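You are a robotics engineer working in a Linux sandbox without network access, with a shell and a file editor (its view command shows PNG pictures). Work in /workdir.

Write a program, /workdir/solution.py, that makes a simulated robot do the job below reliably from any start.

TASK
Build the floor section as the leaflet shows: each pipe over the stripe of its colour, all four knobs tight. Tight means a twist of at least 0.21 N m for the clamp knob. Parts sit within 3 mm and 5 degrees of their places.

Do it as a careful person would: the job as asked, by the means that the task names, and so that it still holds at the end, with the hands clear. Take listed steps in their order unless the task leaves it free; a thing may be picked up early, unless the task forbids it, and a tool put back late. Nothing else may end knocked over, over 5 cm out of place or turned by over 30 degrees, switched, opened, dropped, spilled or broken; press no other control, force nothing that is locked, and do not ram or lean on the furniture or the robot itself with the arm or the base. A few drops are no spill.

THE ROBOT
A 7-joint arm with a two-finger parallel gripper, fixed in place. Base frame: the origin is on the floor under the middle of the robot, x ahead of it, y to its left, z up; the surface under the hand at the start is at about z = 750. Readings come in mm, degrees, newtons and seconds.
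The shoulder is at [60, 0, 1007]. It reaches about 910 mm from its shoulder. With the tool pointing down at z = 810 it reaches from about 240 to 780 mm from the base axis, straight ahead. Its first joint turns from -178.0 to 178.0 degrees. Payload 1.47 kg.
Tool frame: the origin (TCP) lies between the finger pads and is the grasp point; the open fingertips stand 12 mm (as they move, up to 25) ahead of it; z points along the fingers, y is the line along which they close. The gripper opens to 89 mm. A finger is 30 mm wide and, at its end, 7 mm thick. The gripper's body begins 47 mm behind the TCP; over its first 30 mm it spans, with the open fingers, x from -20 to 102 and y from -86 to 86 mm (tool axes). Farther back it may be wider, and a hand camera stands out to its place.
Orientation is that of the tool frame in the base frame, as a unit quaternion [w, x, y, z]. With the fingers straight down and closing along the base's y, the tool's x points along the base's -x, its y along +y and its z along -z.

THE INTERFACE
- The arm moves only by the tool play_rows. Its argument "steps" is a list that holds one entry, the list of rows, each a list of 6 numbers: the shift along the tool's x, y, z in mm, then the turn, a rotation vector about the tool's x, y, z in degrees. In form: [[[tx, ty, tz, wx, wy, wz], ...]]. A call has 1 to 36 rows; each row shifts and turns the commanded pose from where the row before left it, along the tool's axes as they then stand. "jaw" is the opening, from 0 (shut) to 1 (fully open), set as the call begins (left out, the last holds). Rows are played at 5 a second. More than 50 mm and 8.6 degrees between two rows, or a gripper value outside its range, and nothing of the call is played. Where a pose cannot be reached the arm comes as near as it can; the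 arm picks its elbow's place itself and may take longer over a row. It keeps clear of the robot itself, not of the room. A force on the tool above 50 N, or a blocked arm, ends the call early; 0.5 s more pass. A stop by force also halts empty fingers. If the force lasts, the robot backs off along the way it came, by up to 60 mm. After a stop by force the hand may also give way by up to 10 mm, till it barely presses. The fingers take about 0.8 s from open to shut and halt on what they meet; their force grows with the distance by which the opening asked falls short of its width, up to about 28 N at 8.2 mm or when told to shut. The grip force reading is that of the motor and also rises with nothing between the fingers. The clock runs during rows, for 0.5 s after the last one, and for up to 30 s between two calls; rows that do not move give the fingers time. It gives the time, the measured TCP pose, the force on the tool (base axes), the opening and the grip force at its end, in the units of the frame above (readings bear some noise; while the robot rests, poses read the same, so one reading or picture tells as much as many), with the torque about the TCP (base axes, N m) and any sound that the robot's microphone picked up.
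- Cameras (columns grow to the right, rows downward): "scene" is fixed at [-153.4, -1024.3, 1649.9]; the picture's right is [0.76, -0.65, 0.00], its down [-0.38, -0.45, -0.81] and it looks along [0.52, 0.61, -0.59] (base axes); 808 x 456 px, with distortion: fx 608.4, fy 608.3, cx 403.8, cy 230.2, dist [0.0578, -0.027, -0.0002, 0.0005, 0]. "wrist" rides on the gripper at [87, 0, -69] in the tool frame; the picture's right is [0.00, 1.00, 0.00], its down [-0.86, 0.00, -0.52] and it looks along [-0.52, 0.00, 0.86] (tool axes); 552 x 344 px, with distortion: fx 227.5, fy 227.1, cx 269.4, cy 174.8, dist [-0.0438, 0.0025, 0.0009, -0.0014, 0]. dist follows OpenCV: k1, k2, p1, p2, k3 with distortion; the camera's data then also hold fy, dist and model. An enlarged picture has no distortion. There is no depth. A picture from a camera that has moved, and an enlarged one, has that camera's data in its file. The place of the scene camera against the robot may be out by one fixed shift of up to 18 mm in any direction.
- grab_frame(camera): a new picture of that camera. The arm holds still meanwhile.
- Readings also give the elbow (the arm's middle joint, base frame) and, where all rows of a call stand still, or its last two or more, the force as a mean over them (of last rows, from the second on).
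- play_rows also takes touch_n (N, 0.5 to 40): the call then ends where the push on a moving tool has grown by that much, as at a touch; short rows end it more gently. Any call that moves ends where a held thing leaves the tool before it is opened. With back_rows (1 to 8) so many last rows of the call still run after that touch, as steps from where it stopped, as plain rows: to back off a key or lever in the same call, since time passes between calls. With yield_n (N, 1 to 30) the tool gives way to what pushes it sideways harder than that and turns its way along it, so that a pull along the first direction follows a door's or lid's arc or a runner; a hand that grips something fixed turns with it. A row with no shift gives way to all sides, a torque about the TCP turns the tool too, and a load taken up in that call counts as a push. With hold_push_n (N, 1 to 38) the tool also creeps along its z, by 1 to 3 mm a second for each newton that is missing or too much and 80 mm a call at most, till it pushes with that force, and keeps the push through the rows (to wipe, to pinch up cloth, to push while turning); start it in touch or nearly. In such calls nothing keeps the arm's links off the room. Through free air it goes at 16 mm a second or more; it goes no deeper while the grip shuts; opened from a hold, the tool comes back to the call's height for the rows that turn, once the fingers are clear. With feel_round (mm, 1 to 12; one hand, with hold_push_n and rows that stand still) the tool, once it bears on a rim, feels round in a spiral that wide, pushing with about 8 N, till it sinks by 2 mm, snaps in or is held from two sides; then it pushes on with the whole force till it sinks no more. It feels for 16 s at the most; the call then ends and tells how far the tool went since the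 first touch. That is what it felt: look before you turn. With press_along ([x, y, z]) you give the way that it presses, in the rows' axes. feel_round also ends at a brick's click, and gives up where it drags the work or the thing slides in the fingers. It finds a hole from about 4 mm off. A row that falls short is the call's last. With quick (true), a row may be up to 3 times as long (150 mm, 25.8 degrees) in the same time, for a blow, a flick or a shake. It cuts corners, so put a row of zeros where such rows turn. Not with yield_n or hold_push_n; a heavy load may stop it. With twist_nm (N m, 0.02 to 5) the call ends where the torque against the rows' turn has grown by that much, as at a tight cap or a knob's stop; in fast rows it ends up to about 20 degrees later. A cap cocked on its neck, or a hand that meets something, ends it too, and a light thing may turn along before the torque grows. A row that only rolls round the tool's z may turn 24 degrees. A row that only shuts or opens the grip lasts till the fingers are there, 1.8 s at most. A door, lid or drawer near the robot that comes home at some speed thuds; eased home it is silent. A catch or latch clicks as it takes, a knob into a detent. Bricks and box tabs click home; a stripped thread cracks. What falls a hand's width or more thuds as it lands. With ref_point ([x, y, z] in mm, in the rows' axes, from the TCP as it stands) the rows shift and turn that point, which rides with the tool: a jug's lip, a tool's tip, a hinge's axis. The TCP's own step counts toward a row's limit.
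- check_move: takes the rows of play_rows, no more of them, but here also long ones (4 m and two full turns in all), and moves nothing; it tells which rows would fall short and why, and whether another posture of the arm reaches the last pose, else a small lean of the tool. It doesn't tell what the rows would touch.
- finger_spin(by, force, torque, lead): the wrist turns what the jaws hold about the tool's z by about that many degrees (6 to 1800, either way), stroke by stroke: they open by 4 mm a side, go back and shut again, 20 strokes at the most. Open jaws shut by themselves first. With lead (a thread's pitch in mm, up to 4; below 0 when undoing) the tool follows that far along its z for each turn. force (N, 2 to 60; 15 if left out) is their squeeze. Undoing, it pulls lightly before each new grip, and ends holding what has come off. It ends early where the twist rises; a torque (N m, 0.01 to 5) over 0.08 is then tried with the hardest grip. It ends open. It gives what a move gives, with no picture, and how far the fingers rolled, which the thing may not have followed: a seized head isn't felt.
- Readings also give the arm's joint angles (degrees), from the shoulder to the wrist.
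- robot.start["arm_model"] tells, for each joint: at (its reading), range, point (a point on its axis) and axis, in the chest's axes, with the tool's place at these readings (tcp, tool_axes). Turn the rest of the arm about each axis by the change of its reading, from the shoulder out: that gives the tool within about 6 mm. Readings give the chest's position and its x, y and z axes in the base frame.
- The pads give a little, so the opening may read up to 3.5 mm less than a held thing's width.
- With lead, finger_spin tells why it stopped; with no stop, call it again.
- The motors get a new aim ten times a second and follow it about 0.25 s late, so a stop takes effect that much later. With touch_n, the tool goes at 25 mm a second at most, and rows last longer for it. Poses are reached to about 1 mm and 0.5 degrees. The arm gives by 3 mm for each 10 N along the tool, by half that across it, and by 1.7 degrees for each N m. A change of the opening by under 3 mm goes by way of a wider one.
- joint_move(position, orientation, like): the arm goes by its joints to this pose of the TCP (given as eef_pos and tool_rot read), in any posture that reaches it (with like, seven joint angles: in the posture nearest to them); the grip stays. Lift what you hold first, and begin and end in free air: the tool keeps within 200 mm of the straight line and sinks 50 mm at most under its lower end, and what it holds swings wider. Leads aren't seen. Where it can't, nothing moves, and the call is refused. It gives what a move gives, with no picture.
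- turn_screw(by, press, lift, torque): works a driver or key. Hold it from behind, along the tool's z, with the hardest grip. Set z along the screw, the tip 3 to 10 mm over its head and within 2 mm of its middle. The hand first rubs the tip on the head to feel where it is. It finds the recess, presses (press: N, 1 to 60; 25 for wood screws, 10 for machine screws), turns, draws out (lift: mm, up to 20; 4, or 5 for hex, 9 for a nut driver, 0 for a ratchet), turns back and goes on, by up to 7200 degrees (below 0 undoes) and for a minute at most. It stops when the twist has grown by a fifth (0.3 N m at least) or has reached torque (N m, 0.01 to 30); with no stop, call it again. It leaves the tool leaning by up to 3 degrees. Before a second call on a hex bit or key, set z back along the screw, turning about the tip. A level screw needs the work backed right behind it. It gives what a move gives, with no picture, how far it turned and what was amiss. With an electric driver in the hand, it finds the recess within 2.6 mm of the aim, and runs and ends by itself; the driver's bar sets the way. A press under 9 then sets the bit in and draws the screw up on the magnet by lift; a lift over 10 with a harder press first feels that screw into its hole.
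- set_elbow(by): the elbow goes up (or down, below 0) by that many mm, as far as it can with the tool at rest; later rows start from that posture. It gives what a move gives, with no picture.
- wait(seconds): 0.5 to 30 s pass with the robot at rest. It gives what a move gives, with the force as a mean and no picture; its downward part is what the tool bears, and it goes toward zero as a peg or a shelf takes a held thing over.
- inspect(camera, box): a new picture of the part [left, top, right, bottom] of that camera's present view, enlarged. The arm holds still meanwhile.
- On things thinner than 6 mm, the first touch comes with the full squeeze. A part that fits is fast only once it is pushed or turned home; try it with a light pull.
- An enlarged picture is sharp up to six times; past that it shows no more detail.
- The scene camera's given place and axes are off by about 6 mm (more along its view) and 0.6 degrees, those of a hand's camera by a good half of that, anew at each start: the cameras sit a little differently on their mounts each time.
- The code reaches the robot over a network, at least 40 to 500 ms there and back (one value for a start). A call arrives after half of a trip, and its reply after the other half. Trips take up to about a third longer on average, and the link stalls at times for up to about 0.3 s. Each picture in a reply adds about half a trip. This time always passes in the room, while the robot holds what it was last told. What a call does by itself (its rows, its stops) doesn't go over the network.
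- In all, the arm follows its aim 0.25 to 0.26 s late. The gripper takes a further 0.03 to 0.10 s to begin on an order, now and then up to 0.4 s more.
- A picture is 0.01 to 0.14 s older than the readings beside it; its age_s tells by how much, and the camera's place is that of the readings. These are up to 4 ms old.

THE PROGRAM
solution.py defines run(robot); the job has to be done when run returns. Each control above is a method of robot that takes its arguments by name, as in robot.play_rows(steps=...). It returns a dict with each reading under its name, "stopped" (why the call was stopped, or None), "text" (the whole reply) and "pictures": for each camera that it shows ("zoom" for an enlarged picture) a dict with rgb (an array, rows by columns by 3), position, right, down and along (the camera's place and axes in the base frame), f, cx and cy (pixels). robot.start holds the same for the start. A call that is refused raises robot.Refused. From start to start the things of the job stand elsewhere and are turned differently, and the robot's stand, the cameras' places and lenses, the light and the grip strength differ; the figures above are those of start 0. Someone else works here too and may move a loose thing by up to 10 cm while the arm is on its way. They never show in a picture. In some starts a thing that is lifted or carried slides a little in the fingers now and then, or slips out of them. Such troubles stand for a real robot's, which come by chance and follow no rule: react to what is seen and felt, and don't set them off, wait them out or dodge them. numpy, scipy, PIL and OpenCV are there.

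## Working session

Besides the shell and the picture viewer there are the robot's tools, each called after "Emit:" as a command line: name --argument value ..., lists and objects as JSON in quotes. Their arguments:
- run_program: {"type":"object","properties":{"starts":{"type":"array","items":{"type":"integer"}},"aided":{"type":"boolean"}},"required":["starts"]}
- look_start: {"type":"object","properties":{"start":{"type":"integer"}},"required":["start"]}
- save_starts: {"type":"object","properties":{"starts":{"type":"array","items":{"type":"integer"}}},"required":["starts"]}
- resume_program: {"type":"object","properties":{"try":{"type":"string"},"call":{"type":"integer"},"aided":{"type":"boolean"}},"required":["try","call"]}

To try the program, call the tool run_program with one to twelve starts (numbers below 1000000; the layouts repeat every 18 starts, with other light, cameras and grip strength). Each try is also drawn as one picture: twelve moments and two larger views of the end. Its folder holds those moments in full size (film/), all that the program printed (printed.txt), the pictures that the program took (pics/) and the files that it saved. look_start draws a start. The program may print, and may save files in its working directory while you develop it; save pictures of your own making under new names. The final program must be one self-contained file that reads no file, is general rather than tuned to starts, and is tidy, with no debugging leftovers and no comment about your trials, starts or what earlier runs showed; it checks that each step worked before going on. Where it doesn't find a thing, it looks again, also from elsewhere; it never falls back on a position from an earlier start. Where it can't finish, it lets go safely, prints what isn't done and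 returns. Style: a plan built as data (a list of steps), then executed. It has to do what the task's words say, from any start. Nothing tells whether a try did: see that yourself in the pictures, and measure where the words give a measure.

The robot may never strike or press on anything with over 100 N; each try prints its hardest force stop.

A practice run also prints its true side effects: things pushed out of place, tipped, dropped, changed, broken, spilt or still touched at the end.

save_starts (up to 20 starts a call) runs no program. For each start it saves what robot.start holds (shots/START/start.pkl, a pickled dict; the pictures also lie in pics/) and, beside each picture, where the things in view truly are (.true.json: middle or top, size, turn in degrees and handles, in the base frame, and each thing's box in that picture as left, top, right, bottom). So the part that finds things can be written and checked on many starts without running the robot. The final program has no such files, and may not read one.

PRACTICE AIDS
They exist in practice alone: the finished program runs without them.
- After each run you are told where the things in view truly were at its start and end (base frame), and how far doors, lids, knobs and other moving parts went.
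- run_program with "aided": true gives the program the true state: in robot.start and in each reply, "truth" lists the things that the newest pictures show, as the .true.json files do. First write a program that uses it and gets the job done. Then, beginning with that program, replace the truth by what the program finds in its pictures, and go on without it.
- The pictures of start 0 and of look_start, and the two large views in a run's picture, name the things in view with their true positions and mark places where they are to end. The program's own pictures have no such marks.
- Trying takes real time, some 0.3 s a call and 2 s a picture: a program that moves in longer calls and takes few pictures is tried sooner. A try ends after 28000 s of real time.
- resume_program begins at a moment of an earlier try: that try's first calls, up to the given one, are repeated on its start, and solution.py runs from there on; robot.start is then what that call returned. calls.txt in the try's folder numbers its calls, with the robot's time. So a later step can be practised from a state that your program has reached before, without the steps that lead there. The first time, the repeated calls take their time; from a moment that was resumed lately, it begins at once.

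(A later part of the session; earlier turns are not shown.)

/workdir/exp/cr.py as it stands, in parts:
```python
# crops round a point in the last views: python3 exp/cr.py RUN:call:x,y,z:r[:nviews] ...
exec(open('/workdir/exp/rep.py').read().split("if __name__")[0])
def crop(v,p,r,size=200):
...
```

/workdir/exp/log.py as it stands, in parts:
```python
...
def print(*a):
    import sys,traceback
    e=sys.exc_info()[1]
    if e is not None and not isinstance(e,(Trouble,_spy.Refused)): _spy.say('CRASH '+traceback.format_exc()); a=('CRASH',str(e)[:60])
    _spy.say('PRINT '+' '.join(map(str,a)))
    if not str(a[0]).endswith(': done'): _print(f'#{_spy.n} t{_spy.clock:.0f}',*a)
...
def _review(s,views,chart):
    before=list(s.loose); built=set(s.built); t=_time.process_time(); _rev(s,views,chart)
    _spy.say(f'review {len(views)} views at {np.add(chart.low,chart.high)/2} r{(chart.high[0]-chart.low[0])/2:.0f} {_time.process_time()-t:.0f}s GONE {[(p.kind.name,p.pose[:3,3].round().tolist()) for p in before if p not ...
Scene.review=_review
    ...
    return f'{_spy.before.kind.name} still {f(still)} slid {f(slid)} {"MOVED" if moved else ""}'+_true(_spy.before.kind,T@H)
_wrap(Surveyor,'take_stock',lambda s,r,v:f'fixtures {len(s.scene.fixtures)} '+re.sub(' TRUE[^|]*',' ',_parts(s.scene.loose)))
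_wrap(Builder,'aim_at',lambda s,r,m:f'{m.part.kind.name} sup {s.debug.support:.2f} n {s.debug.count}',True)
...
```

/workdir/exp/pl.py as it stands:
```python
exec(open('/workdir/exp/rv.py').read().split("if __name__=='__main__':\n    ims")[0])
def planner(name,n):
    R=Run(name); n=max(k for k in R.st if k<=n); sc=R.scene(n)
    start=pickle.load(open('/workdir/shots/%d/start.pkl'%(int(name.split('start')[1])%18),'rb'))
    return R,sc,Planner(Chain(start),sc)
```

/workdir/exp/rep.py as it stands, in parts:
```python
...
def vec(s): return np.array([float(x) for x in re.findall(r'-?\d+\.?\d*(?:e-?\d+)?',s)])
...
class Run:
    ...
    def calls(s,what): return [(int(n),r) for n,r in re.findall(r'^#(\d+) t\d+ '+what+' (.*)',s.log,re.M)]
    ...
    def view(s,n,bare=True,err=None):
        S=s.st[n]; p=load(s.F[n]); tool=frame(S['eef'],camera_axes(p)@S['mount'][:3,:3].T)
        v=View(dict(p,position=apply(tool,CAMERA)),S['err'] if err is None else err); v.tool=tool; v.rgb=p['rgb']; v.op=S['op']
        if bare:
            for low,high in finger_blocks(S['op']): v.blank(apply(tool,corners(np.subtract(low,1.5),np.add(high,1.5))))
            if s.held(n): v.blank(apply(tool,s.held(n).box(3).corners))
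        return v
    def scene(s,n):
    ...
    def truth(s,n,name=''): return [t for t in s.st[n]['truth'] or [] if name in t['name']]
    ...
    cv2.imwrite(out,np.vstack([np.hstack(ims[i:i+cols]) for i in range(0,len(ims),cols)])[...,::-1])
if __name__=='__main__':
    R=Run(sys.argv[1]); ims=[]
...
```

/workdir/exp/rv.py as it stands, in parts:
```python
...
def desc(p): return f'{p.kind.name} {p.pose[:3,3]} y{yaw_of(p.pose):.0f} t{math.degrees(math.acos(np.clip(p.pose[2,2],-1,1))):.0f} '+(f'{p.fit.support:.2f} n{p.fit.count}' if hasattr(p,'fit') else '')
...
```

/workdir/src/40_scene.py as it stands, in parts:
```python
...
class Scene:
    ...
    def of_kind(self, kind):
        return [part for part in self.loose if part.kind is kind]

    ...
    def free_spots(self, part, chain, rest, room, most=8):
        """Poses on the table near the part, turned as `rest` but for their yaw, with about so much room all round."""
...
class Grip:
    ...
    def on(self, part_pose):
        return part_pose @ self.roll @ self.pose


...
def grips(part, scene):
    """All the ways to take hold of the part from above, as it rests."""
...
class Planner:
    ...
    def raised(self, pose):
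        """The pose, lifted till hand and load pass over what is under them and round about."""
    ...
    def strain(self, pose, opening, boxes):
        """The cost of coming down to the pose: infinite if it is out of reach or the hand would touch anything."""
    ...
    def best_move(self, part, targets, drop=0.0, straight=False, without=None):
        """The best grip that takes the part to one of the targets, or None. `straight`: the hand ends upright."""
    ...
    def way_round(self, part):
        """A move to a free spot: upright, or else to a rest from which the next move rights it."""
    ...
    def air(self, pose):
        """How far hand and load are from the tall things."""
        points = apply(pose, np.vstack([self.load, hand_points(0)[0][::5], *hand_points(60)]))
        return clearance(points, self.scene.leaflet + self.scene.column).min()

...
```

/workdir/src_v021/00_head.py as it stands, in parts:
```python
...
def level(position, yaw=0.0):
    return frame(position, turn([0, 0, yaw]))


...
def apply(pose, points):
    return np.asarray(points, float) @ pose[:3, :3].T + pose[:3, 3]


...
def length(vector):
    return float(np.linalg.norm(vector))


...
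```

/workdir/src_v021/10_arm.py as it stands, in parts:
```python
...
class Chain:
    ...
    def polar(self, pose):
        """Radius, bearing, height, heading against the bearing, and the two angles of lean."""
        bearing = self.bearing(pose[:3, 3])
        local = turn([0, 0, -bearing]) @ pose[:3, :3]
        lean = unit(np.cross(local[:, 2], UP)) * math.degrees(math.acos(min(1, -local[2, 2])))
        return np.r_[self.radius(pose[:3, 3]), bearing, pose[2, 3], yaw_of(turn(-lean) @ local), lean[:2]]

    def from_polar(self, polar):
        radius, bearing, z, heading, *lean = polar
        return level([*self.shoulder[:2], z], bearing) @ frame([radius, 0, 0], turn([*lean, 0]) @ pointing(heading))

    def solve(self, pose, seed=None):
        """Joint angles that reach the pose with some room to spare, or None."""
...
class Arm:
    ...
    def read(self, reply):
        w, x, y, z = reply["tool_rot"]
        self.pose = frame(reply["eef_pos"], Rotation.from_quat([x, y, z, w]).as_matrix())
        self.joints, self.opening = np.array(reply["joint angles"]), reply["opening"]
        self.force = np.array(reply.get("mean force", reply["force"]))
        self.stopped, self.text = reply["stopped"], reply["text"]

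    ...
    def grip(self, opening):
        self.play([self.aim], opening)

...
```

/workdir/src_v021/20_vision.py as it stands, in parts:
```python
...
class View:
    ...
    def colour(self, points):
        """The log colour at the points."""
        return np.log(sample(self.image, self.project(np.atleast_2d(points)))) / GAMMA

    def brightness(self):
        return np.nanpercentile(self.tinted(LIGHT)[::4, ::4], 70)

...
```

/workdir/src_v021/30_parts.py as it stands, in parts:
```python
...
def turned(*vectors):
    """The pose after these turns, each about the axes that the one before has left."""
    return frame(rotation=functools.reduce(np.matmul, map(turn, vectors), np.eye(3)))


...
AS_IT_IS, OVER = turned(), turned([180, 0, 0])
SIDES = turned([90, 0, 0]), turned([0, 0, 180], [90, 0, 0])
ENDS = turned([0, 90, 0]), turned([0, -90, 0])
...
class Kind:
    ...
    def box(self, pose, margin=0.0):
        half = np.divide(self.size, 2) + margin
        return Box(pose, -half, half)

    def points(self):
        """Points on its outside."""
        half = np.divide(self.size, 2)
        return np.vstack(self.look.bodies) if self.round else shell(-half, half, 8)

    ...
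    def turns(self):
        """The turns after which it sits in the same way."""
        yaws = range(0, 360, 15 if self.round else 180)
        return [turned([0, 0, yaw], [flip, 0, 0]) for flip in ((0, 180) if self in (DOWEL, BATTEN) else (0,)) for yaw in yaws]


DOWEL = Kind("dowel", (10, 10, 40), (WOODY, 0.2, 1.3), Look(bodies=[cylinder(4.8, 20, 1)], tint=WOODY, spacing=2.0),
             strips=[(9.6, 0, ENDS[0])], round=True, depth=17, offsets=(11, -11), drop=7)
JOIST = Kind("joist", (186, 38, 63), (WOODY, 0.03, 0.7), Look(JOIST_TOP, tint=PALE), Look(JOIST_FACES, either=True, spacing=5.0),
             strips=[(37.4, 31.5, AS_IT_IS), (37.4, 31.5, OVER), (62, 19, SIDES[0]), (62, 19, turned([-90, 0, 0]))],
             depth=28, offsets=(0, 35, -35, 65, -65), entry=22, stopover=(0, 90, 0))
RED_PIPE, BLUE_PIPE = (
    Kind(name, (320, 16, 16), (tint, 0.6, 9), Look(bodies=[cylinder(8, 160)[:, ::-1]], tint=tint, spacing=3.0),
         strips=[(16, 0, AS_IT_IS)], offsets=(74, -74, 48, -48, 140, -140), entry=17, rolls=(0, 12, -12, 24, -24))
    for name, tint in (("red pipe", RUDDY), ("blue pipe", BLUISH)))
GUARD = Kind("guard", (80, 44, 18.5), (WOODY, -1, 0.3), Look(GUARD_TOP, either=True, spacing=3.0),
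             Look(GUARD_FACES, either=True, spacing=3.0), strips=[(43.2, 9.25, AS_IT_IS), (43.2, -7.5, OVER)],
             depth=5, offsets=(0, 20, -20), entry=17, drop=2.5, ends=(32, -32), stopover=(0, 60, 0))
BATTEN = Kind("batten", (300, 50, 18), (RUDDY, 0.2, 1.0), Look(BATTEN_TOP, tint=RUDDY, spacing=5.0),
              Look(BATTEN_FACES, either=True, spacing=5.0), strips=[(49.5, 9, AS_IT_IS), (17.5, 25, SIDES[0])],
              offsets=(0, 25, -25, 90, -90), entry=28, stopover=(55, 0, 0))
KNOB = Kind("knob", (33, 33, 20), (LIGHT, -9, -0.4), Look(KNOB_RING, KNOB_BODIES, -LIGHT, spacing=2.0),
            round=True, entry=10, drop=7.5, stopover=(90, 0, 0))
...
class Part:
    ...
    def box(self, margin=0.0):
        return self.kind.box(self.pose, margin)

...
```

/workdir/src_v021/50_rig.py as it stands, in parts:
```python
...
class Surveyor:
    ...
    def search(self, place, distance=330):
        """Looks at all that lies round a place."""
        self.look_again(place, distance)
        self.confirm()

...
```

```bash
cd /workdir; g(){ awk -v a=$2 -v b=$3 '{n=$1; sub("#","",n); if(n+0>=a && n+0<=b) print}' runs/021_start$1/log.txt | grep -v home_in| cut -c1-${4:-200}; }; g 24 1080 1127 175; grep -h "seat_fit guard" runs/021_*/log.txt | grep "views 1" | sed 's/.*sup//' | tr -d '[]' | awk '{printf "(%s %s %s %s) ", $1,$5,$6,$7}'
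```

```text
   #1080 t1904 play_rows 6 {} [377.8, -447.1, 872.6] F[0.4, -0.1, -1.2] op44.0 g26.3 
#1080 t1904 take guard at [ 377.8 -447.6  759.3   -0.    -0.    69.7] cost 1.7 held [   0.2   -0.    28.1    0.  -179.8   -0. ] TRUE-est [ 0.2 -0.4 -0.3] tilt 0
   #1081 t1908 play_rows 17 {} [471.0, 41.9, 930.8] F[0.7, 0.4, -0.6] op44.0 g26.0 
#1082 t1908 track_base True [473.34, 41.96, -89.32]
#1083 t1908 check_hold guard still 0.95 [-0.1  0.  -0.8] r-1.0 slid 0.95 [-0.1  0.  -0.8] r-1.0  TRUE-est [ 1.   0.1 -0.7] tilt 0
   #1084 t1909 play_rows 2 {} [471.6, 42.3, 893.0] F[0.2, 0.9, -0.2] op44.0 g25.8 
   #1085 t1911 play_rows 5 {'touch_n': 4.0} [471.7, 42.2, 881.5] F[0.3, -0.1, -0.8] op44.0 g25.5 
   #1086 t1912 play_rows 1 {} [473.0, 41.7, 879.7] F[-0.4, -0.7, -1.1] op44.0 g25.6 
   #1087 t1914 play_rows 10 {'touch_n': 7} [473.7, 41.7, 861.3] F[-1.0, -0.3, 0.8] op44.0 g25.8 ['stopped in row 10: TOUCH']
   #1088 t1916 play_rows 4 {'touch_n': 9} [473.9, 41.7, 861.1] F[0.7, -0.3, 0.5] op44.0 g25.5 ['stopped in row 4: TOUCH']
#1088 t1916 peck (0, 0) gap 1.7
   #1089 t1917 play_rows 1 {'jaw': 0.5730337078651685} [473.9, 41.7, 861.1] F[0.1, 0.4, -0.1] op50.4 g0.0 
   #1090 t1919 play_rows 5 {} [474.3, 41.4, 916.5] F[0.7, -0.3, 0.2] op50.4 g0.0 
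   #1091 t1920 play_rows 5 {} [420.1, 40.6, 941.3] F[0.0, -0.4, -0.5] op50.4 g0.1 
#1093 t1920 track_base True [473.12, 42.06, -89.27]
#1093 t1920 seat_fit guard 2 views 1 sup 0.89 n 82 d [ 2.  -0.2 -0. ]
#1093 t1920 PRINT fit guard 2: the part sits 2.0 mm from its place
   #1094 t1925 play_rows 18 {} [476.2, -12.4, 941.0] F[-0.1, 0.3, -0.2] op50.4 g0.2 
#1095 t1925 aim_at guard sup 0.83 n 82
   #1096 t1927 play_rows 5 {'jaw': 1.0} [476.8, 42.3, 915.9] F[-0.7, -0.2, 0.1] op88.4 g0.0 
   #1097 t1928 play_rows 2 {} [476.9, 43.1, 876.7] F[0.3, -0.6, -1.6] op88.4 g0.1 
   #1098 t1930 play_rows 8 {'touch_n': 4.0} [476.9, 41.8, 851.3] F[-0.3, -0.2, 0.0] op88.4 g0.7 
   #1099 t1932 play_rows 1 {'jaw': 0.0} [476.2, 41.6, 854.7] F[-4.2, -0.5, 6.5] op80.1 g25.7 
   #1100 t1933 play_rows 5 {} [476.6, 42.3, 923.6] F[0.2, 0.0, -1.4] op80.1 g25.8 
#1100 t1933 take guard at [476.   41.9 832.1   0.    0.    0.7] cost 7.3 held [  0.2  -0.   22.6 127.1 127.1   0.4] TRUE-est [-0.   0.1 -0.1] tilt 0
   #1101 t1934 play_rows 3 {} [474.0, 42.5, 923.4] F[1.2, 0.6, -1.1] op80.1 g25.0 
#1102 t1934 track_base True [473.71, 42.43, -89.2]
#1103 t1934 check_hold guard still 0.85 [-0.1 -0.  -0.1] r-0.9 slid 0.85 [-0.1 -0.  -0.1] r-0.9  TRUE-est [0.2 0.2 0.2] tilt 0
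   #1104 t1936 play_rows 2 {} [474.2, 42.2, 886.7] F[-0.6, -0.5, -0.6] op80.1 g25.9 
   #1105 t1938 play_rows 5 {'touch_n': 4.0} [474.3, 42.2, 874.3] F[-0.7, 0.2, -0.6] op80.1 g25.4 
   #1106 t1938 play_rows 1 {} [473.3, 41.9, 876.2] F[0.2, -0.2, -0.6] op80.1 g25.5 
   #1107 t1939 play_rows 1 {} [473.3, 41.8, 876.1] F[0.3, 0.5, -0.2] op80.1 g25.2 
   #1108 t1940 play_rows 1 {} [474.4, 42.3, 876.0] F[0.5, 0.1, -1.4] op80.1 g25.8 
   #1109 t1943 play_rows 11 {'touch_n': 7} [475.0, 42.4, 855.1] F[-1.2, -0.8, 3.7] op80.1 g25.5 
#1109 t1943 peck (0, 0) gap 0.5
   #1110 t1944 play_rows 1 {'jaw': 0.9786516853932583} [474.9, 42.3, 855.1] F[0.2, 0.1, 0.1] op87.1 g0.0 
   #1111 t1946 play_rows 5 {} [474.0, 42.7, 916.0] F[0.4, 0.3, -0.2] op87.1 g0.0 
   #1112 t1947 play_rows 5 {} [475.0, -10.8, 941.9] F[-0.7, 0.4, -0.7] op87.1 g0.1 
#1114 t1947 track_base True [473.29, 42.28, -89.19]
#1114 t1947 seat_fit guard 2 views 1 sup 0.84 n 82 d [ 2.2  0.5 -0. ]
#1114 t1947 PRINT fit guard 2: the part sits 2.2 mm from its place
   #1115 t1949 play_rows 3 {} [477.3, -10.5, 941.8] F[-0.5, 0.6, -0.4] op87.1 g0.1 
#1116 t1949 aim_at guard sup 0.84 n 82
   #1117 t1951 play_rows 5 {'jaw': 1.0} [475.8, 44.0, 916.0] F[0.0, 0.3, -0.3] op87.1 g0.1 
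   #1118 t1952 play_rows 2 {} [474.7, 43.4, 876.1] F[-0.3, 0.3, -1.1] op87.1 g0.2 
   #1119 t1954 play_rows 8 {'touch_n': 4.0} [475.4, 43.5, 852.1] F[-0.3, 0.5, 2.3] op87.1 g0.2 
   #1120 t1956 play_rows 1 {'jaw': 0.0} [475.8, 43.6, 855.4] F[0.3, -1.0, 7.5] op80.2 g24.0 
   #1121 t1958 play_rows 5 {} [478.0, 43.4, 896.4] F[0.8, 0.4, 2.2] op11.4 g1.9 ['stopped in row 5: the held thing left the tool; the commanded pose is now the measured one']
#1121 t1958 PRINT fit guard 2: stopped in row 5: the held thing left the tool; the commanded pose is now the measured one
   #1122 t1959 play_rows 3 {} [474.5, 43.2, 892.0] F[-0.2, 0.5, -0.2] op0.1 g21.0 
   #1123 t1960 play_rows 4 {} [474.0, 43.2, 912.2] F[-0.2, -1.1, 0.6] op0.1 g20.9 
   #1124 t1961 joint_move  {} [477.6, 43.5, 916.2] F[0.4, -0.3, -0.1] op0.1 g21.1 
   #1125 t1963 play_rows 5 {} [475.1, -13.0, 941.8] F[0.5, -0.4, 0.0] op0.1 g21.0 
#1127 t1963 track_base True [473.21, 42.09, -89.25]
#1127 t1963 seat_fit guard 2 views 1 sup 0.83 n 82 d [3.1 0.4 0.1]
#1127 t1963 PRINT while getting clear: the part sits 3.2 mm from its place
(0.89 1.9 -0.7 -0.5) (0.87 1.5 -0.6 0.1) (0.96 2. -0.4 0.3) (0.91 0.9 -0.4 0.4) (0.91 -0.5 -0.5 -0.) (0.88 1.3 -0.5 0.2) (0.85 1.1 0. 0.3) (0.94 1.4 0.1 -0.2) (0.90 -0.4 0.5 0.1) (0.85 0.8 0.5 0.3) (0.91 -0.6 -0.1 0.1) (0.89 2. -0.2 -0.) (0.84 2.2 0.5 -0.) (0.83 3.1 0.4 0.1) (0.83 3.2 0.6 0.1) (0.84 4. 0.4 0.1) (0.84 1.5 0.3 0.2) (0.89 1. 0. -0.2) (0.94 1.3 0.5 -0.1) (0.88 -0.7 -0.6 0.2) (0.89 0.4 0. 0.) (0.89 0.8 0.2 0.2) (0.90 1.9 -0.2 -0.2) (0.89 0.1 -0.5 0.1) (0.83 0.8 1. 0.1) (0.98 0.1 -2. -0.1) (0.90 0.2 -0.3 0.1) (0.88 2.7 -0.5 0.) (0.98 1.6 0.2 0.1) (0.83 0.7 -0.4 -0.1) (0.89 0.5 1.2 -0.) (1.00 1.7 0.7 -0.) (0.83 0.7 -0.7 -0.) 
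```

```bash
cd /workdir; cat > exp/g1.py <<'E'
exec(open('/workdir/exp/rep.py').read().split("if __name__")[0])
first=True
for d in sorted(glob.glob('/workdir/runs/021_*')):
    R=Run(d.split('/')[-1])
    for n,r in R.calls('seat_fit'):
        if 'views 1' not in r or not re.match('guard|red|blue',r): continue
        k='guard' if r.startswith('guard') else r[:r.index('pipe')+4]
        T=R.truth(n-1,k); B=R.truth(n,'base') or R.truth(n-1,'base')
        if first: print(T[:1],B); first=False
        S=R.st[n]; step=next(x for x in PLAN if r.startswith(x.name))
        if not T or not B: continue
        seat=S['base']@step.seat; t=min(T,key=lambda t:length(seat[:3,3]-t['centre']))
        bc=np.array(B[0].get('centre',B[0].get('top')))
        ax=seat[:3,0]
        hold=[x for x in R.calls('check_hold') if x[0]<n][-1]; m=re.search(r'TRUE-est \[(.*?)\]',hold[1])
        tool=R.view(hold[0]).tool
        print(d[-2:],step.name,'meas',vec(r.split(' d ')[1])[0],'true-vs-estseat %.1f'%((t['centre']-seat[:3,3])@ax),'base err %.1f'%((bc-S['base'][:3,3])@ax),'hold err',m and round(vec(m[1])@ax,1),'toolx.ax %.0f'%(tool[:3,0]@ax),re.search(r'slid.*?r(\S+)',hold[1])[1])
E
python3 exp/g1.py | cut -c1-420
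```

```text
[{'name': 'red pipe', 'centre': [550.0, -48.0, 830.0], 'size': [320.0, 16.0, 16.0], 'yaw': 95.0, 'tilt': 45, 'foot_top_z': [819.0, 841.0]}] [{'name': 'floor section base', 'centre': [568.0, -47.0, 808.0], 'size': [300.0, 190.0, 117.0], 'yaw': -85.0, 'tilt': 0, 'foot_top_z': [750.0, 867.0]}]
18 red pipe 1 meas -0.9 true-vs-estseat -1.3 base err -0.8 hold err -0.7 toolx.ax 1 -1.3
18 blue pipe 1 meas 1.0 true-vs-estseat 1.3 base err -0.3 hold err -0.3 toolx.ax 1 -0.6
18 guard 1 meas 1.9 true-vs-estseat 2.2 base err -0.3 hold err 0.8 toolx.ax 1 -0.2
18 guard 2 meas 1.5 true-vs-estseat 1.5 base err -0.5 hold err 0.4 toolx.ax 1 1.5
18 guard 3 meas 2.0 true-vs-estseat 0.9 base err -0.5 hold err 0.0 toolx.ax 1 1.2
18 guard 3 meas 0.9 true-vs-estseat 0.5 base err -1.2 hold err 0.4 toolx.ax -0 -0.8
20 red pipe 1 meas -1.0 true-vs-estseat -0.3 base err -0.1 hold err -0.3 toolx.ax -1 -0.0
20 blue pipe 1 meas -0.6 true-vs-estseat -0.2 base err -0.2 hold err -0.0 toolx.ax -1 -0.4
20 guard 1 meas -0.5 true-vs-estseat -0.7 base err 0.4 hold err -0.5 toolx.ax 1 0.4
20 guard 2 meas 1.3 true-vs-estseat 1.7 base err 0.8 hold err -0.2 toolx.ax 1 0.2
20 guard 3 meas 1.1 true-vs-estseat 1.6 base err 0.6 hold err 0.2 toolx.ax 1 -0.3
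22 red pipe 1 meas -1.0 true-vs-estseat -0.6 base err 0.4 hold err -0.6 toolx.ax -1 1.4
22 blue pipe 1 meas -0.5 true-vs-estseat 0.8 base err 0.7 hold err 0.6 toolx.ax -1 0.0
22 guard 1 meas 1.4 true-vs-estseat 1.1 base err -0.5 hold err 0.5 toolx.ax 1 0.8
22 guard 2 meas -0.4 true-vs-estseat -0.6 base err -0.6 hold err -0.1 toolx.ax 1 -0.9
22 guard 3 meas 0.8 true-vs-estseat -0.0 base err -0.4 hold err 0.9 toolx.ax 1 1.2
24 red pipe 1 meas -1.7 true-vs-estseat -0.7 base err 0.5 hold err 0.1 toolx.ax -1 0.6
24 blue pipe 1 meas -0.4 true-vs-estseat 0.4 base err 0.2 hold err 0.0 toolx.ax -1 -0.4
24 guard 1 meas -0.6 true-vs-estseat -0.8 base err -0.3 hold err -0.1 toolx.ax 1 0.3
24 guard 2 meas 2.0 true-vs-estseat 2.7 base err -0.3 hold err 1.0 toolx.ax 1 -1.0
24 guard 2 meas 2.2 true-vs-estseat 1.3 base err -0.7 hold err 0.2 toolx.ax -0 -0.9
24 guard 2 meas 3.1 true-vs-estseat 2.7 base err -0.3 hold err 0.2 toolx.ax -0 -0.9
24 guard 2 meas 3.2 true-vs-estseat 3.2 base err -0.8 hold err -0.0 toolx.ax 0 -1.1
24 guard 2 meas 4.0 true-vs-estseat 4.0 base err -0.0 hold err -0.0 toolx.ax -0 -1.1
24 guard 2 meas 1.5 true-vs-estseat 0.2 base err -0.8 hold err 0.1 toolx.ax 0 -1.0
25 red pipe 1 meas -0.4 true-vs-estseat -0.8 base err -0.0 hold err -0.4 toolx.ax 1 -1.1
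25 blue pipe 1 meas -0.2 true-vs-estseat 0.5 base err 0.7 hold err 1.1 toolx.ax -1 0.6
25 guard 1 meas 1.0 true-vs-estseat 0.5 base err 0.2 hold err 0.9 toolx.ax 1 1.3
25 guard 2 meas 1.3 true-vs-estseat 1.2 base err 0.2 hold err 0.6 toolx.ax 1 -0.3
25 guard 3 meas -0.7 true-vs-estseat -0.9 base err 0.4 hold err -0.6 toolx.ax 1 0.5
27 red pipe 1 meas -0.4 true-vs-estseat 0.6 base err 0.1 hold err 0.4 toolx.ax -1 1.1
27 blue pipe 1 meas -0.6 true-vs-estseat -0.2 base err 0.3 hold err -0.3 toolx.ax -1 0.8
27 guard 1 meas 0.4 true-vs-estseat 0.6 base err 0.2 hold err 0.1 toolx.ax 1 1.2
27 guard 2 meas 0.8 true-vs-estseat 1.2 base err 0.2 hold err -0.3 toolx.ax 1 -0.0
31 red pipe 1 meas -1.6 true-vs-estseat -0.0 base err 0.8 hold err -0.3 toolx.ax -1 1.1
31 blue pipe 1 meas -0.2 true-vs-estseat -0.3 base err -0.1 hold err -0.2 toolx.ax 1 0.1
31 guard 1 meas 1.9 true-vs-estseat 2.1 base err 0.6 hold err 1.0 toolx.ax 1 0.2
31 guard 2 meas 0.1 true-vs-estseat 0.6 base err 0.6 hold err 0.3 toolx.ax 1 0.1
31 guard 3 meas 0.8 true-vs-estseat -0.2 base err 0.3 hold err 0.5 toolx.ax 1 1.0
32 red pipe 1 meas 4.6 true-vs-estseat 0.6 base err -0.6 hold err 0.2 toolx.ax 1 2.8
32 red pipe 1 meas 1.4 true-vs-estseat 1.5 base err -0.7 hold err 1.1 toolx.ax 1 -0.8
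32 red pipe 1 meas 4.6 true-vs-estseat 1.8 base err -0.4 hold err 1.7 toolx.ax 1 -1.2
32 red pipe 1 meas 1.6 true-vs-estseat 2.0 base err -0.3 hold err 2.2 toolx.ax 1 -1.0
32 red pipe 1 meas -1.1 true-vs-estseat -1.3 base err -0.6 hold err -1.8 toolx.ax 1 -1.1
35 red pipe 1 meas -1.1 true-vs-estseat -1.5 base err -0.4 hold err -0.5 toolx.ax -0 -0.1
35 blue pipe 1 meas -0.4 true-vs-estseat 0.6 base err 0.5 hold err 0.1 toolx.ax -1 1.1
35 guard 1 meas 0.1 true-vs-estseat -0.3 base err -0.4 hold err -0.1 toolx.ax 1 1.6
35 guard 1 meas 0.2 true-vs-estseat 0.5 base err -0.4 hold err -0.7 toolx.ax 1 -0.6
35 guard 2 meas 2.7 true-vs-estseat 1.7 base err -0.3 hold err 0.5 toolx.ax 1 1.0
35 guard 2 meas 1.6 true-vs-estseat 1.9 base err -0.1 hold err 0.1 toolx.ax 1 1.7
35 guard 3 meas 0.7 true-vs-estseat -0.3 base err -0.4 hold err -0.6 toolx.ax 1 1.7
35 guard 1 meas 0.5 true-vs-estseat 0.8 base err -0.2 hold err -0.6 toolx.ax 1 1.7
35 guard 2 meas 1.7 true-vs-estseat 1.2 base err -0.8 hold err -0.6 toolx.ax 1 1.7
35 guard 3 meas 0.7 true-vs-estseat -0.2 base err -0.3 hold err -0.6 toolx.ax 1 1.7
```

```bash
cd /workdir; f(){ awk -v a=$2 -v b=$3 '{n=$1; sub("#","",n); if(n+0>=a && n+0<=b) print}' runs/021_start$1/log.txt | grep -E "take|set_down|review|PRINT" | sed 's/views at//; s/GONE \[\] UNBUILT \[\]//; s/MISSING \[\]//' | cut -c1-${4:-200}; }; f 24 1192 1300 190; echo; f 31 1515 1640 190; echo; f 31 692 760 190; grep -A3 -E "^#1247 t[0-9]+ set_down" runs/021_start24/log.txt | tail -2 | cut -c1-170
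```

```text
#1192 t2051 PRINT fit guard 3: harness: the held thing left the tool
#1203 t2070 review 5  [ 383.9 -462.7] r247 7s  NEW guard [ 440.9 -440.   759.3] y2 t180 0.82 TRUE-est [ 0.1 -0.  -0.3] tilt 180 | dowel [ 148.  -325.2  770.1] y-34 t0 0.74 TRUE-est [266.  36
#1213 t2092 review 5  [ 440.9 -440. ] r165 3s  NEW guard [ 440.8 -440.   759.3] y-178 t180 0.80 TRUE-est [ 0.2 -0.  -0.3] tilt 180 
#1226 t2115 review 5  [ 148.  -325.2] r165 3s  NEW dowel [  15.  -221.5  770.1] y-151 t0 0.71 TRUE-est [399.  262.5   7.9] tilt 2 
#1237 t2135 review 5  [  15.  -221.5] r165 2s  NEW  MISSING ['dowel']
#1247 t2160 take guard at [ 440.5 -440.3  759.3   -3.4  180.     0. ] cost 0.4 held [ -32.1   -0.    14.8   -0.     0.  -180. ] TRUE-est [ 0.5  0.3 -0.3] tilt 180
#1247 t2160 set_down at [ 420.  -440.   759.3   -3.   180.     0. ] tool [588.5 -48.2 774.1  50.2  -0.    0. ]
#1262 t2185 review 5  [ 419.6 -439.7] r165 4s  NEW guard [ 420.3 -439.5  759.3] y2 t180 0.79 TRUE-est [-0.3 -0.5 -0.3] tilt 180 MISSING ['dowel']
#1272 t2210 take guard at [ 419.8 -439.6  759.3  180.     2.9    0. ] cost 0.4 held [-31.9   0.   14.9   0.   -0.1  -0. ] TRUE-est [ 0.2 -0.4 -0.3] tilt 180
#1272 t2210 set_down at [ 400.  -440.   759.3 -180.    -2.6    0. ] tool [575.4 -49.8 774.3  51.4   0.1  -0.1]
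#1287 t2236 review 5  [ 400.9 -440. ] r165 4s  NEW guard [ 401.8 -439.9  759.3] y-178 t180 0.81 TRUE-est [-0.8 -0.1 -0.3] tilt 180 MISSING ['dowel']
#1296 t2260 take guard at [ 401.2 -440.   759.3    3.1 -180.     0. ] cost 0.5 held [ -32.2   -0.    16.     0.2   -0.  -180. ] TRUE-est [-0.2  0.  -0.3] tilt 180
#1296 t2260 set_down at [ 380.  -440.   759.3   -2.7  180.     0. ] tool [562.8 -51.3 775.4  53.    0.1  -0.1]

#1515 t2578 PRINT fit knob 2: harness: the held thing left the tool
#1527 t2601 review 5  [ 585.8 -382.8] r248 13s  NEW knob [ 770.1 -611.5  766.8] y-158 t135 0.65 MISSING ['joist', 'knob']
#1537 t2627 review 5  [ 770.1 -611.5] r165 21s  NEW  MISSING ['joist', 'knob']
#1548 t2670 review 5  [ 480.6 -420.6] r248 14s  NEW knob [ 460.6 -325.8  759.7] y177 t180 1.00 MISSING ['joist', 'knob']
#1559 t2704 review 5  [ 460.6 -325.8] r165 5s  NEW knob [ 460.7 -326.1  759.7] y177 t180 1.00 MISSING ['joist', 'knob']
#1567 t2727 take knob at [383.4 477.3 762.1  -0.    0.5  17.5] cost 0.1 held [  0.5  -0.   22.7 179.8   0.1  -0. ]
#1575 t2740 PRINT fit knob 2: done
#1585 t2760 take knob at [ 460.5 -326.3  759.7    5.3  179.9    0. ] cost 7.6 held [  3.6   0.   20.1  42.7   5.8 159.6]
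#1585 t2760 set_down at [ 480.  -320.   766.6  -11.8   89.4  -11.8] tool [513.  -38.6 773.5  38.5  37.6 -46.8]
#1600 t2793 review 5  [ 479.  -320.1] r165 5s  NEW knob [ 479.  -319.9  765.5] y90 t90 0.83 MISSING ['joist', 'knob']
#1609 t2818 take knob at [ 478.9 -320.1  765.5   69.3   69.2   69.2] cost 6.6 held [ -3.    0.   24.2 -90.8  90.4 -52.3]
#1609 t2818 set_down at [ 440.  -380.   760.1    0.     0.    45. ] tool [518.  -45.  774.7   0.3   0.  -60.1]
#1609 t2818 PRINT fit knob 3: there is no clear way for the hand
#1610 t2820 set_down at [ 478.9 -320.1  765.5   69.3   69.2   69.2] tool [539.1 -36.4 785.   36.6 -17.7  24.1]
#1625 t2849 review 5  [ 478.3 -319.4] r165 5s  NEW knob [ 478.9 -319.6  765.8] y90 t90 0.81 MISSING ['joist', 'knob']
#1634 t2874 take knob at [ 478.8 -319.7  765.8   80.1   61.9   79.8] cost 12.6 held [ -2.3   0.   23.8 -90.9  90.5 -52.1]
#1634 t2874 set_down at [ 440.  -380.   760.1    0.     0.    45. ] tool [518.1 -45.  773.9   0.3  -0.1 -59.9]
#1634 t2874 PRINT fit knob 3: there is no clear way for the hand
#1635 t2876 set_down at [ 478.8 -319.7  765.8   80.1   61.9   79.8] tool [541.1 -36.9 784.6  41.2  -7.9  32.4]

#692 t1322 PRINT fit guard 2: harness: the held thing left the tool
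#703 t1343 review 5  [ 457.9 -247.7] r248 10s  NEW guard [ 634.6 -449.7  786.2] y4 t7 0.97 TRUE-est [ 21.4 -18.3 -27.2] tilt 0 MISSING ['joist']
#714 t1373 review 5  [ 634.6 -449.7] r165 8s  NEW  MISSING ['joist', 'guard']
#724 t1398 review 5  [ 390.  -384.3] r247 13s  NEW guard [ 457.2 -270.9  781.9] y-179 t156 0.75 TRUE-est [ -0.2  -7.1 -13.9] tilt 25 MISSING ['joist']
#735 t1431 review 5  [ 457.2 -270.9] r165 10s  NEW guard [ 457.2 -271.4  781.9] y1 t157 0.72 TRUE-est [ -0.2  -6.6 -13.9] tilt 25 MISSING ['joist']
#742 t1456 take guard at [ 655.2 -468.3  759.3    0.    -0.     0.9] cost 6.0 held [  18.9   -0.    31.5 -179.3   -0.   -15.5] TRUE-est [ 0.8  0.3 -0.3] tilt 0
#756 t1474 PRINT fit guard 2: done
#758 t1479 PRINT fit guard 3: the spot chosen for a new grip is not bare
   #1249 t2162 play_rows 2 {} [452.1, -438.1, 810.8] F[0.0, -0.6, -1.0] op44.5 g25.7 
   #1250 t2165 play_rows 11 {'touch_n': 2} [451.7, -438.6, 774.1] F[0.0, 0.1, 0.7] op44.5 g25.8 ['stopped in row 11: TOUCH']
```

```bash
cd /workdir; cat > exp/a2.py <<'E'
exec(open('/workdir/exp/pl.py').read())
R,sc,pl=planner('021_start24',1275)
R,sc,pl=planner('021_start24',1264)
p=[q for q in sc.of_kind(GUARD) if not q.upright()][0]; print(desc(p))
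rest=turned(GUARD.stopover); t=time.time()
spots=sc.free_spots(p,pl.chain,rest,100,12); print([wt(s)[[0,1,5]] for s in spots],time.time()-t)
upright = [spot @ turn_by for spot in sc.free_spots(p, pl.chain, AS_IT_IS, 45) for turn_by in GUARD.turns()]
for spot in spots:
    targets=[spot@turned([0,0,yaw])@rest@tb for tb in GUARD.turns() for yaw in (0,180)]
    m=pl.best_move(p,targets); print(wt(spot)[[0,1,5]],m and (m.cost,pl.chain.polar(m.grip.on(p.pose)),pl.chain.polar(m.target@m.grip.pose)), m and pl.best_move(Part(GUARD,m.target),upright,without=p) is not None)
R,sc,pl=planner('021_start31',1602)
p=[q for q in sc.of_kind(KNOB) if not q.upright()][0]; print(desc(p))
m=pl.way_round(p); a,b=m.grip.on(p.pose),m.target@m.grip.pose; print(pl.chain.polar(a),pl.chain.polar(b),pl.chain.solve(a),pl.chain.solve(b))
a,b=pl.raised(a),pl.raised(b); A,B=pl.chain.polar(a),pl.chain.polar(b); j=None
for s in np.linspace(0,1,9):
    P=pl.raised(pl.chain.from_polar(A+(B-A)*s)); j=pl.chain.solve(P,j); print(pl.chain.polar(P),j,pl.air(P))
print(pl.chain.limits.T)
E
OMP_NUM_THREADS=1 python3 exp/a2.py
```

```text
Traceback (most recent call last):
  File "/workdir/exp/a2.py", line 4, in <module>
    p=[q for q in sc.of_kind(GUARD) if not q.upright()][0]; print(desc(p))
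      ~~~~~~~~~~~~~~~~~~~~~~~~~~~~~~~~~~~~~~~~~~~~~~~~~^^^
IndexError: list index out of range
```

```bash
cd /workdir; sed -i "s/planner('021_start24',1264)/planner('021_start24',1271)/; s/planner('021_start31',1602)/planner('021_start31',1608)/" exp/a2.py; OMP_NUM_THREADS=1 python3 exp/a2.py
```

```text
guard [ 420.3 -439.5  759.3] y2 t180 
[array([ 400., -440.,    0.]), array([ 400., -440.,   75.]), array([ 460., -440.,    0.]), array([ 460., -440.,   90.]), array([ 340., -440.,  150.]), array([ 520., -440.,    0.]), array([320., 500.,  90.]), array([ 400., -440.,  120.]), array([ 460., -440.,   45.]), array([ 460., -440.,  135.]), array([ 340., -420.,   15.]), array([ 340., -420.,   60.]), array([ 340., -420.,  105.])] 0.2232530117034912
[ 400. -440.    0.] None None
[ 400. -440.   75.] None None
[ 460. -440.    0.] None None
[ 460. -440.   90.] None None
[ 340. -440.  150.] None None
[ 520. -440.    0.] None None
[320. 500.  90.] None None
[ 400. -440.  120.] None None
[ 460. -440.   45.] None None
[ 460. -440.  135.] None None
[ 340. -420.   15.] None None
[ 340. -420.   60.] None None
[ 340. -420.  105.] None None
knob [ 479.  -319.9  765.5] y90 t90 
[539.3 -36.4 784.8  36.5 -17.9  24.1] [518.  -45.  775.3  -0.   -0.  -60. ] [-29.9  47.1  -0.3  78.2 -14.5  81.4 -24.6] [-45.   43.5   0.  144.9   0.  -68.5  -0. ]
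[539.3 -36.4 860.7  36.5 -17.9  24.1] [-29.7  41.5  -0.1  75.  -14.4  90.1 -26.6] 25.0
[536.6 -37.4 863.6  32.  -15.6  13.6] [-31.5  30.5  -0.2  91.8 -14.5  73.6 -20.1] 25.0
[534.  -38.5 864.7  27.4 -13.4   3.1] [-33.4  21.6  -0.3 106.1 -15.4  57.6 -13.7] 25.0
[531.3 -39.6 864.9  22.8 -11.2  -7.4] [-35.7  14.6  -0.5 118.5 -17.5  41.3  -6.7] 25.0
[528.7 -40.7 866.4  18.3  -8.9 -17.9] [-38.4   9.6  -0.8 129.2 -22.   24.9   1.9] 25.0
[526.  -41.8 866.2  13.7  -6.7 -28.5] [-43.2   7.6  -1.2 137.1 -37.7   8.3  19.8] 25.0
[523.4 -42.8 864.6   9.1  -4.5 -39. ] [ -48.2   10.5   -3.1  129.6 -111.1   -1.7   94.4] 25.0
[520.7 -43.9 862.2   4.6  -2.2 -49.5] [ -46.8    9.2    2.1  130.  -169.8    8.9  163.6] 25.0
[518.  -45.  858.2  -0.   -0.  -60. ] None 25.0
[[-172. -113. -172.    0. -172.  -92. -172.]
 [ 172.  115.  172.  178.  172.  175.  172.]]
```

```bash
cd /workdir; grep -n -i -E "stopover|topple|TILTS" src_v019/*.py | cut -c1-220; for d in runs/019_*; do grep -E "guard.* t1[6-8][0-9] |take guard.*tilt 1[0-9][0-9]" $d/log.txt | head -2 | cut -c1-200; done; grep -h -A4 "take guard.*tilt 180" runs/01*/log.txt | grep -E "take|set_down" | cut -c1-200 | head
```

```text
src_v019/40_scene.py:81:TILTS = (0, 10, -10, 20, -20, 30, -30, 40, 50, 60)
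src_v019/40_scene.py:119:    for (along, width, offsets), tilt, spare, roll in itertools.product(sides, TILTS, (14, 7), kind.rolls):
```

```bash
cd /workdir; cat > exp/a3.py <<'E'
exec(open('/workdir/exp/pl.py').read())
R,sc,pl=planner('021_start24',1271)
sc.loose=[]; sc.fixtures=[]
def feas(kind,rest,label):
    low=apply(rest,kind.points())[:,2].min(); ok={}
    for yaw in range(0,360,90):
        p=Part(kind,level([400,-300,sc.floor-low],yaw-37)@rest)
        for g in grips(p,sc):
            P=g.on(p.pose); 
            if g.opening-g.width>8 and g.width<70: continue
            if pl.strain(P,g.opening,[p.box(-3)])<math.inf:
                t=round(math.degrees(math.atan2(P[2,0],-P[2,2]))); ok.setdefault((g.width,t),set()).add(yaw)
    print(label,' '.join(f'w{w:.0f}t{t}:{"".join(str(y//90) for y in sorted(v))}' for (w,t),v in sorted(ok.items())))
feas(GUARD,AS_IT_IS,'guard up'); feas(GUARD,OVER,'guard over'); feas(GUARD,SIDES[0],'guard side'); feas(GUARD,ENDS[0],'guard end')
feas(KNOB,OVER,'knob over'); feas(KNOB,turned([90,0,0]),'knob rim'); feas(JOIST,SIDES[0],'joist side'); feas(JOIST,OVER,'joist over'); feas(JOIST,ENDS[0],'joist end'); feas(DOWEL,ENDS[0],'dowel'); feas(BATTEN,SIDES[0],'batten side')
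E
OMP_NUM_THREADS=1 python3 exp/a3.py
```

```text
guard up w44t-30:0123 w44t-20:0123 w44t-10:0123 w44t0:0123 w44t10:0123 w44t20:0123 w44t30:0123 w44t40:0123 w44t50:0123 w44t60:0123 w80t-30:0123 w80t-20:0123 w80t-10:0123 w80t0:0123 w80t10:0123 w80t20:0123 w80t30:0123 w80t40:0123 w80t50:0123 w80t60:0123
guard over w44t-30:0123 w44t-20:0123 w44t-10:0123 w44t0:0123 w44t10:0123 w44t20:0123 w44t30:0123 w44t40:0123 w44t50:0123 w44t60:0123 w80t-30:0123 w80t-20:0123 w80t-10:0123 w80t0:0123 w80t10:0123 w80t20:0123 w80t30:0123 w80t40:0123 w80t50:0123 w80t60:0123
guard side w18t-30:0123 w18t-20:0123 w18t-10:0123 w18t0:0123 w18t10:0123 w18t20:0123 w18t30:0123 w18t40:0123 w18t50:0123 w18t60:0123 w80t-30:0123 w80t-20:0123 w80t-10:0123 w80t0:0123 w80t10:0123 w80t20:0123 w80t30:0123 w80t40:0123 w80t50:0123 w80t60:0123
guard end w18t-30:0123 w18t-20:0123 w18t-10:0123 w18t0:0123 w18t10:0123 w18t20:0123 w18t30:0123 w18t40:0123 w18t50:0123 w18t60:0123 w44t-30:0123 w44t-20:0123 w44t-10:0123 w44t0:0123 w44t10:0123 w44t20:0123 w44t30:0123 w44t40:0123 w44t50:0123 w44t60:0123
knob over w33t-30:0123 w33t-20:0123 w33t-10:0123 w33t0:0123 w33t10:0123 w33t20:0123 w33t30:0123 w33t40:0123 w33t50:0123 w33t60:0123
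knob rim w20t-30:0123 w20t-20:0123 w20t-10:0123 w20t0:0123 w20t10:0123 w20t20:0123 w20t30:0123 w20t40:0123 w20t50:0123 w20t60:0123 w33t-30:0123 w33t-20:0123 w33t-10:0123 w33t0:0123 w33t10:0123 w33t20:0123 w33t30:0123 w33t40:0123 w33t50:0123 w33t60:0123
joist side w63t-30:0123 w63t-20:0123 w63t-10:0123 w63t0:0123 w63t10:0123 w63t20:0123 w63t30:0123 w63t40:0123 w63t50:0123 w63t60:0123
joist over w38t-30:0123 w38t-20:0123 w38t-10:0123 w38t0:0123 w38t10:0123 w38t20:0123 w38t30:0123 w38t40:0123 w38t50:0123 w38t60:0123
joist end w38t-30:0123 w38t-20:0123 w38t-10:0123 w38t0:0123 w38t10:0123 w38t20:0123 w38t30:0123 w38t40:0123 w38t50:0123 w38t60:0123 w63t-30:0123 w63t-20:0123 w63t-10:0123 w63t0:0123 w63t10:0123 w63t20:0123 w63t30:0123 w63t40:0123 w63t50:0123 w63t60:0123
dowel w10t-30:0123 w10t-20:0123 w10t-10:0123 w10t0:0123 w10t10:0123 w10t20:0123 w10t30:0123 w10t40:0123 w10t50:0123 w10t60:0123 w40t-30:0123 w40t-20:0123 w40t-10:0123 w40t0:0123 w40t10:0123 w40t20:0123 w40t30:0123 w40t40:0123 w40t50:0123 w40t60:0123
batten side w18t-30:0123 w18t-20:0123 w18t-10:0123 w18t0:0123 w18t10:0123 w18t20:0123 w18t30:0123 w18t40:0123 w18t50:0123 w18t60:13
```

```bash
cd /workdir; cat > exp/c1.py <<'E'
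exec(open('/workdir/exp/rep.py').read().split("if __name__")[0])
np.set_printoptions(precision=2)
M=np.array([[1/3,1,0],[1/3,-1,1],[1/3,0,-1]])
for name in ('021_start22','021_start24','021_start31'):
    R=Run(name); n0=R.calls('take_stock')[0][0]; ns=sorted(R.st); sc=R.scene(ns[ns.index(n0)+1] if n0 in ns else min(k for k in ns if k>n0))
    print(name)
    probes={'base':apply(sc.base,[[x,y,0] for x in (-90,-30,30,90) for y in (-40,40)])}
    for k in (JOIST,GUARD,BATTEN,RED_PIPE,DOWEL,KNOB):
        p=sc.of_kind(k)[0]; o={JOIST:[(50,0),(-50,0),(70,5)],KNOB:[(11,0),(-11,0),(0,11)],DOWEL:[(0,0)]}.get(k,[(0,0),(20,0),(-20,0)])
        probes[k.name]=apply(p.pose,[[*q,k.size[2]/2] for q in o])
    V=[R.view(k) for k in ns if k<=n0+200]
    for k,P in probes.items():
        c=np.array([np.median(v.colour(P),axis=0)@M for v in V]); c=c[np.isfinite(c[:,0])]
        print(f'  {k:9s} n{len(c):3d} l {np.percentile(c[:,0],[5,25,50,75,95])} rg {np.percentile(c[:,1],[10,50,90])} gb {np.percentile(c[:,2],[10,50,90])}')
    print('  table',sc.table_colour@M,'bright',np.percentile([v.brightness() for v in V],[5,25,50,75,95]))
E
OMP_NUM_THREADS=1 python3 exp/c1.py
```

```text
021_start22
  base      n 13 l [4.67 4.97 5.04 5.08 5.12] rg [0.17 0.19 0.22] gb [0.38 0.42 0.43]
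  joist     n  8 l [4.37 4.86 5.02 5.08 5.14] rg [0.13 0.17 0.18] gb [0.23 0.44 0.47]
  guard     n  5 l [4.7  4.75 4.77 5.31 5.36] rg [0.04 0.07 0.09] gb [0.1  0.17 0.18]
  batten    n 17 l [4.55 4.71 4.72 4.76 4.82] rg [0.37 0.39 0.41] gb [0.48 0.5  0.52]
  red pipe  n 15 l [4.39 4.52 4.59 4.63 4.73] rg [0.75 0.88 1.02] gb [0.17 0.19 0.24]
  dowel     n 16 l [4.74 4.85 4.89 4.91 4.95] rg [0.11 0.14 0.26] gb [0.2  0.25 0.48]
  knob      n 19 l [3.74 3.79 3.85 3.9  4.13] rg [0.09 0.1  0.11] gb [0.15 0.18 0.21]
  table [0.   0.14 0.23] bright [4.78 4.9  4.98 5.02 5.1 ]
021_start24
  base      n 15 l [5.   5.04 5.06 5.09 5.12] rg [0.11 0.12 0.13] gb [0.3  0.32 0.33]
  joist     n 16 l [5.01 5.03 5.06 5.09 5.13] rg [0.1  0.11 0.12] gb [0.33 0.35 0.38]
  guard     n  4 l [4.7  4.89 4.99 5.04 5.12] rg [-0.    0.02  0.02] gb [0.07 0.09 0.1 ]
  batten    n  6 l [4.63 4.65 4.69 4.71 4.77] rg [0.32 0.33 0.34] gb [0.42 0.43 0.45]
  red pipe  n 13 l [4.37 4.42 4.48 4.52 4.61] rg [0.71 0.86 0.92] gb [0.13 0.14 0.15]
  dowel     n  7 l [4.67 4.78 4.83 4.86 4.89] rg [0.18 0.23 0.25] gb [0.34 0.44 0.46]
  knob      n  8 l [3.82 3.9  3.94 3.97 4.12] rg [0.02 0.03 0.09] gb [0.08 0.1  0.21]
  table [0.   0.07 0.16] bright [4.82 4.9  4.97 5.02 5.1 ]
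021_start31
  base      n 14 l [4.96 4.98 5.02 5.05 5.09] rg [0.23 0.24 0.26] gb [0.42 0.44 0.47]
  joist     n 15 l [4.41 4.51 4.71 4.96 5.07] rg [0.18 0.2  0.23] gb [0.28 0.3  0.48]
  guard     n  4 l [4.88 4.94 5.03 5.13 5.2 ] rg [0.14 0.15 0.15] gb [0.23 0.25 0.26]
  batten    n 13 l [4.54 4.62 4.66 4.69 4.78] rg [0.44 0.45 0.46] gb [0.54 0.55 0.57]
  red pipe  n  9 l [4.24 4.25 4.34 4.52 4.71] rg [0.82 1.07 1.12] gb [0.26 0.29 0.33]
  dowel     n 17 l [4.73 4.84 4.86 4.89 4.97] rg [0.19 0.21 0.35] gb [0.27 0.31 0.56]
  knob      n 14 l [3.79 3.82 3.86 3.97 4.37] rg [0.16 0.17 0.18] gb [0.22 0.24 0.3 ]
  table [-0.    0.2   0.28] bright [4.77 4.9  4.96 5.03 5.11]
```

```bash
cd /workdir; for s in 22 27 25 35; do grep -E "seat_fit (red|blue)" runs/021_start$s/log.txt | sed 's/seat_fit//' | head -14 | cut -c1-90 | paste - - ; echo; done; grep -h "seat_fit guard" runs/021_*/log.txt | grep -v "views 1 " | sed 's/.*sup//' | tr -d '[]' | awk '{printf "(%s n%s %s %s %s) ", $1,$3,$5,$6,$7}' | cut -c1-1500
```

```text
#424 t681  red pipe 1 views 1 sup 1.00 n 109 d [-1.   0.5 -0.1]	#443 t706  blue pipe 1 views 1 sup 0.99 n 110 d [-0.5  0.5  0.4]
#545 t866  red pipe 1 views 5 sup 0.92 n 189 d [-1.9  0.3 -0.1]	#545 t866  blue pipe 1 views 5 sup 0.93 n 133 d [-1.5  0.7  0.4]
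#598 t960  red pipe 1 views 5 sup 0.95 n 155 d [ 2.8  0.1 -0.2]	#598 t960  blue pipe 1 views 5 sup 0.91 n 129 d [3.3 1.1 0.3]

#390 t728  red pipe 1 views 1 sup 0.94 n 110 d [-0.4  0.1  0.3]	#413 t771  blue pipe 1 views 1 sup 0.99 n 110 d [-0.6 -0.2  0.1]
#459 t858  red pipe 1 views 5 sup 0.88 n 450 d [-0.2 -0.2 -0.1]	#459 t858  blue pipe 1 views 5 sup 0.97 n 441 d [-0.2  0.5 -0. ]
#469 t880  red pipe 1 views 5 sup 0.90 n 225 d [-0.4 -0.2 -0.1]	#469 t880  blue pipe 1 views 5 sup 0.97 n 300 d [-0.4  0.5  0. ]
#480 t903  red pipe 1 views 5 sup 0.91 n 298 d [-0.2 -0.3 -0.1]	#480 t903  blue pipe 1 views 5 sup 0.83 n 250 d [-0.4  0.4 -0. ]
#490 t924  red pipe 1 views 5 sup 0.87 n 299 d [ 0.1 -0.  -0.1]	#490 t924  blue pipe 1 views 5 sup 0.94 n 335 d [-0.1  0.6 -0.1]
#502 t947  red pipe 1 views 5 sup 0.80 n 339 d [-0.2 -0.1 -0. ]	#502 t947  blue pipe 1 views 5 sup 0.92 n 253 d [-0.3  0.7  0. ]
#512 t968  red pipe 1 views 5 sup 0.97 n 372 d [-0.1 -0.2 -0.1]	#512 t968  blue pipe 1 views 5 sup 0.93 n 349 d [-0.2  0.7  0. ]

#325 t529  red pipe 1 views 1 sup 0.95 n 110 d [-0.4  0.6  0.1]	#369 t606  blue pipe 1 views 1 sup 0.99 n 111 d [-0.2  0.5 -0.1]
#486 t797  red pipe 1 views 5 sup 0.93 n 257 d [-4.   0.1  0.3]	#486 t797  blue pipe 1 views 5 sup 0.95 n 321 d [-5.9  0.4 -0.2]

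#305 t502  red pipe 1 views 1 sup 0.98 n 94 d [-1.1 -0.2  0. ]	#326 t532  blue pipe 1 views 1 sup 0.92 n 109 d [-0.4  0.6  0.1]
#452 t722  red pipe 1 views 5 sup 0.91 n 183 d [-4.2 -0.1  0.3]	#452 t722  blue pipe 1 views 5 sup 0.93 n 150 d [-0.6 -0.1  0.2]

(0.00 n0 -6.7 -5.2 -3.) (0.84 n25 -0.2 -1.4 2.1) (0.94 n291 1.3 -0. 0.3) (0.00 n0 -6.7 -5.2 -3.) (0.94 n120 2. -0.3 0.4) (0.90 n363 1.4 0. 0.1) (0.87 n367 1.9 -0.4 -0.2) (0.96 n396 1.3 -0.2 -0.2) (0.93 n355 -1.9 -0.5 -0.1) (0.00 n0 -6. -6. -3.) (1.00 n45 0.4 1.1 0.4) (0.85 n319 1. 0.7 0.4) (0.91 n248 2.2 -3.3 -0.3) (0.94 n35 4.9 -3. 0.) (0.00 n0 -6. -6. -3.) (0.88 n50 0.8 -0. 0.5) (0.92 n280 1.2 0.5 0.1) (0.90 n377 0. -0.6 0.5) (0.89 n224 0.3 0.5 -0.1) (0.89 n384 0.4 0.5 0.) (0.84 n266 0.2 0.6 0.) (0.33 n3 6. 1.7 1.3) (0.86 n356 0.5 0.5 -0.) (0.86 n364 1.2 0.5 0.2) (0.83 n384 0.4 0.6 0.) (0.80 n10 0.4 -0.4 0.9) (0.89 n119 0.6 0.5 0.3) (0.00 n0 -5.7 -6.3 -3.) (0.81 n26 0.5 0.8 0.) (0.90 n341 0.3 -0.5 -0.2) 
```

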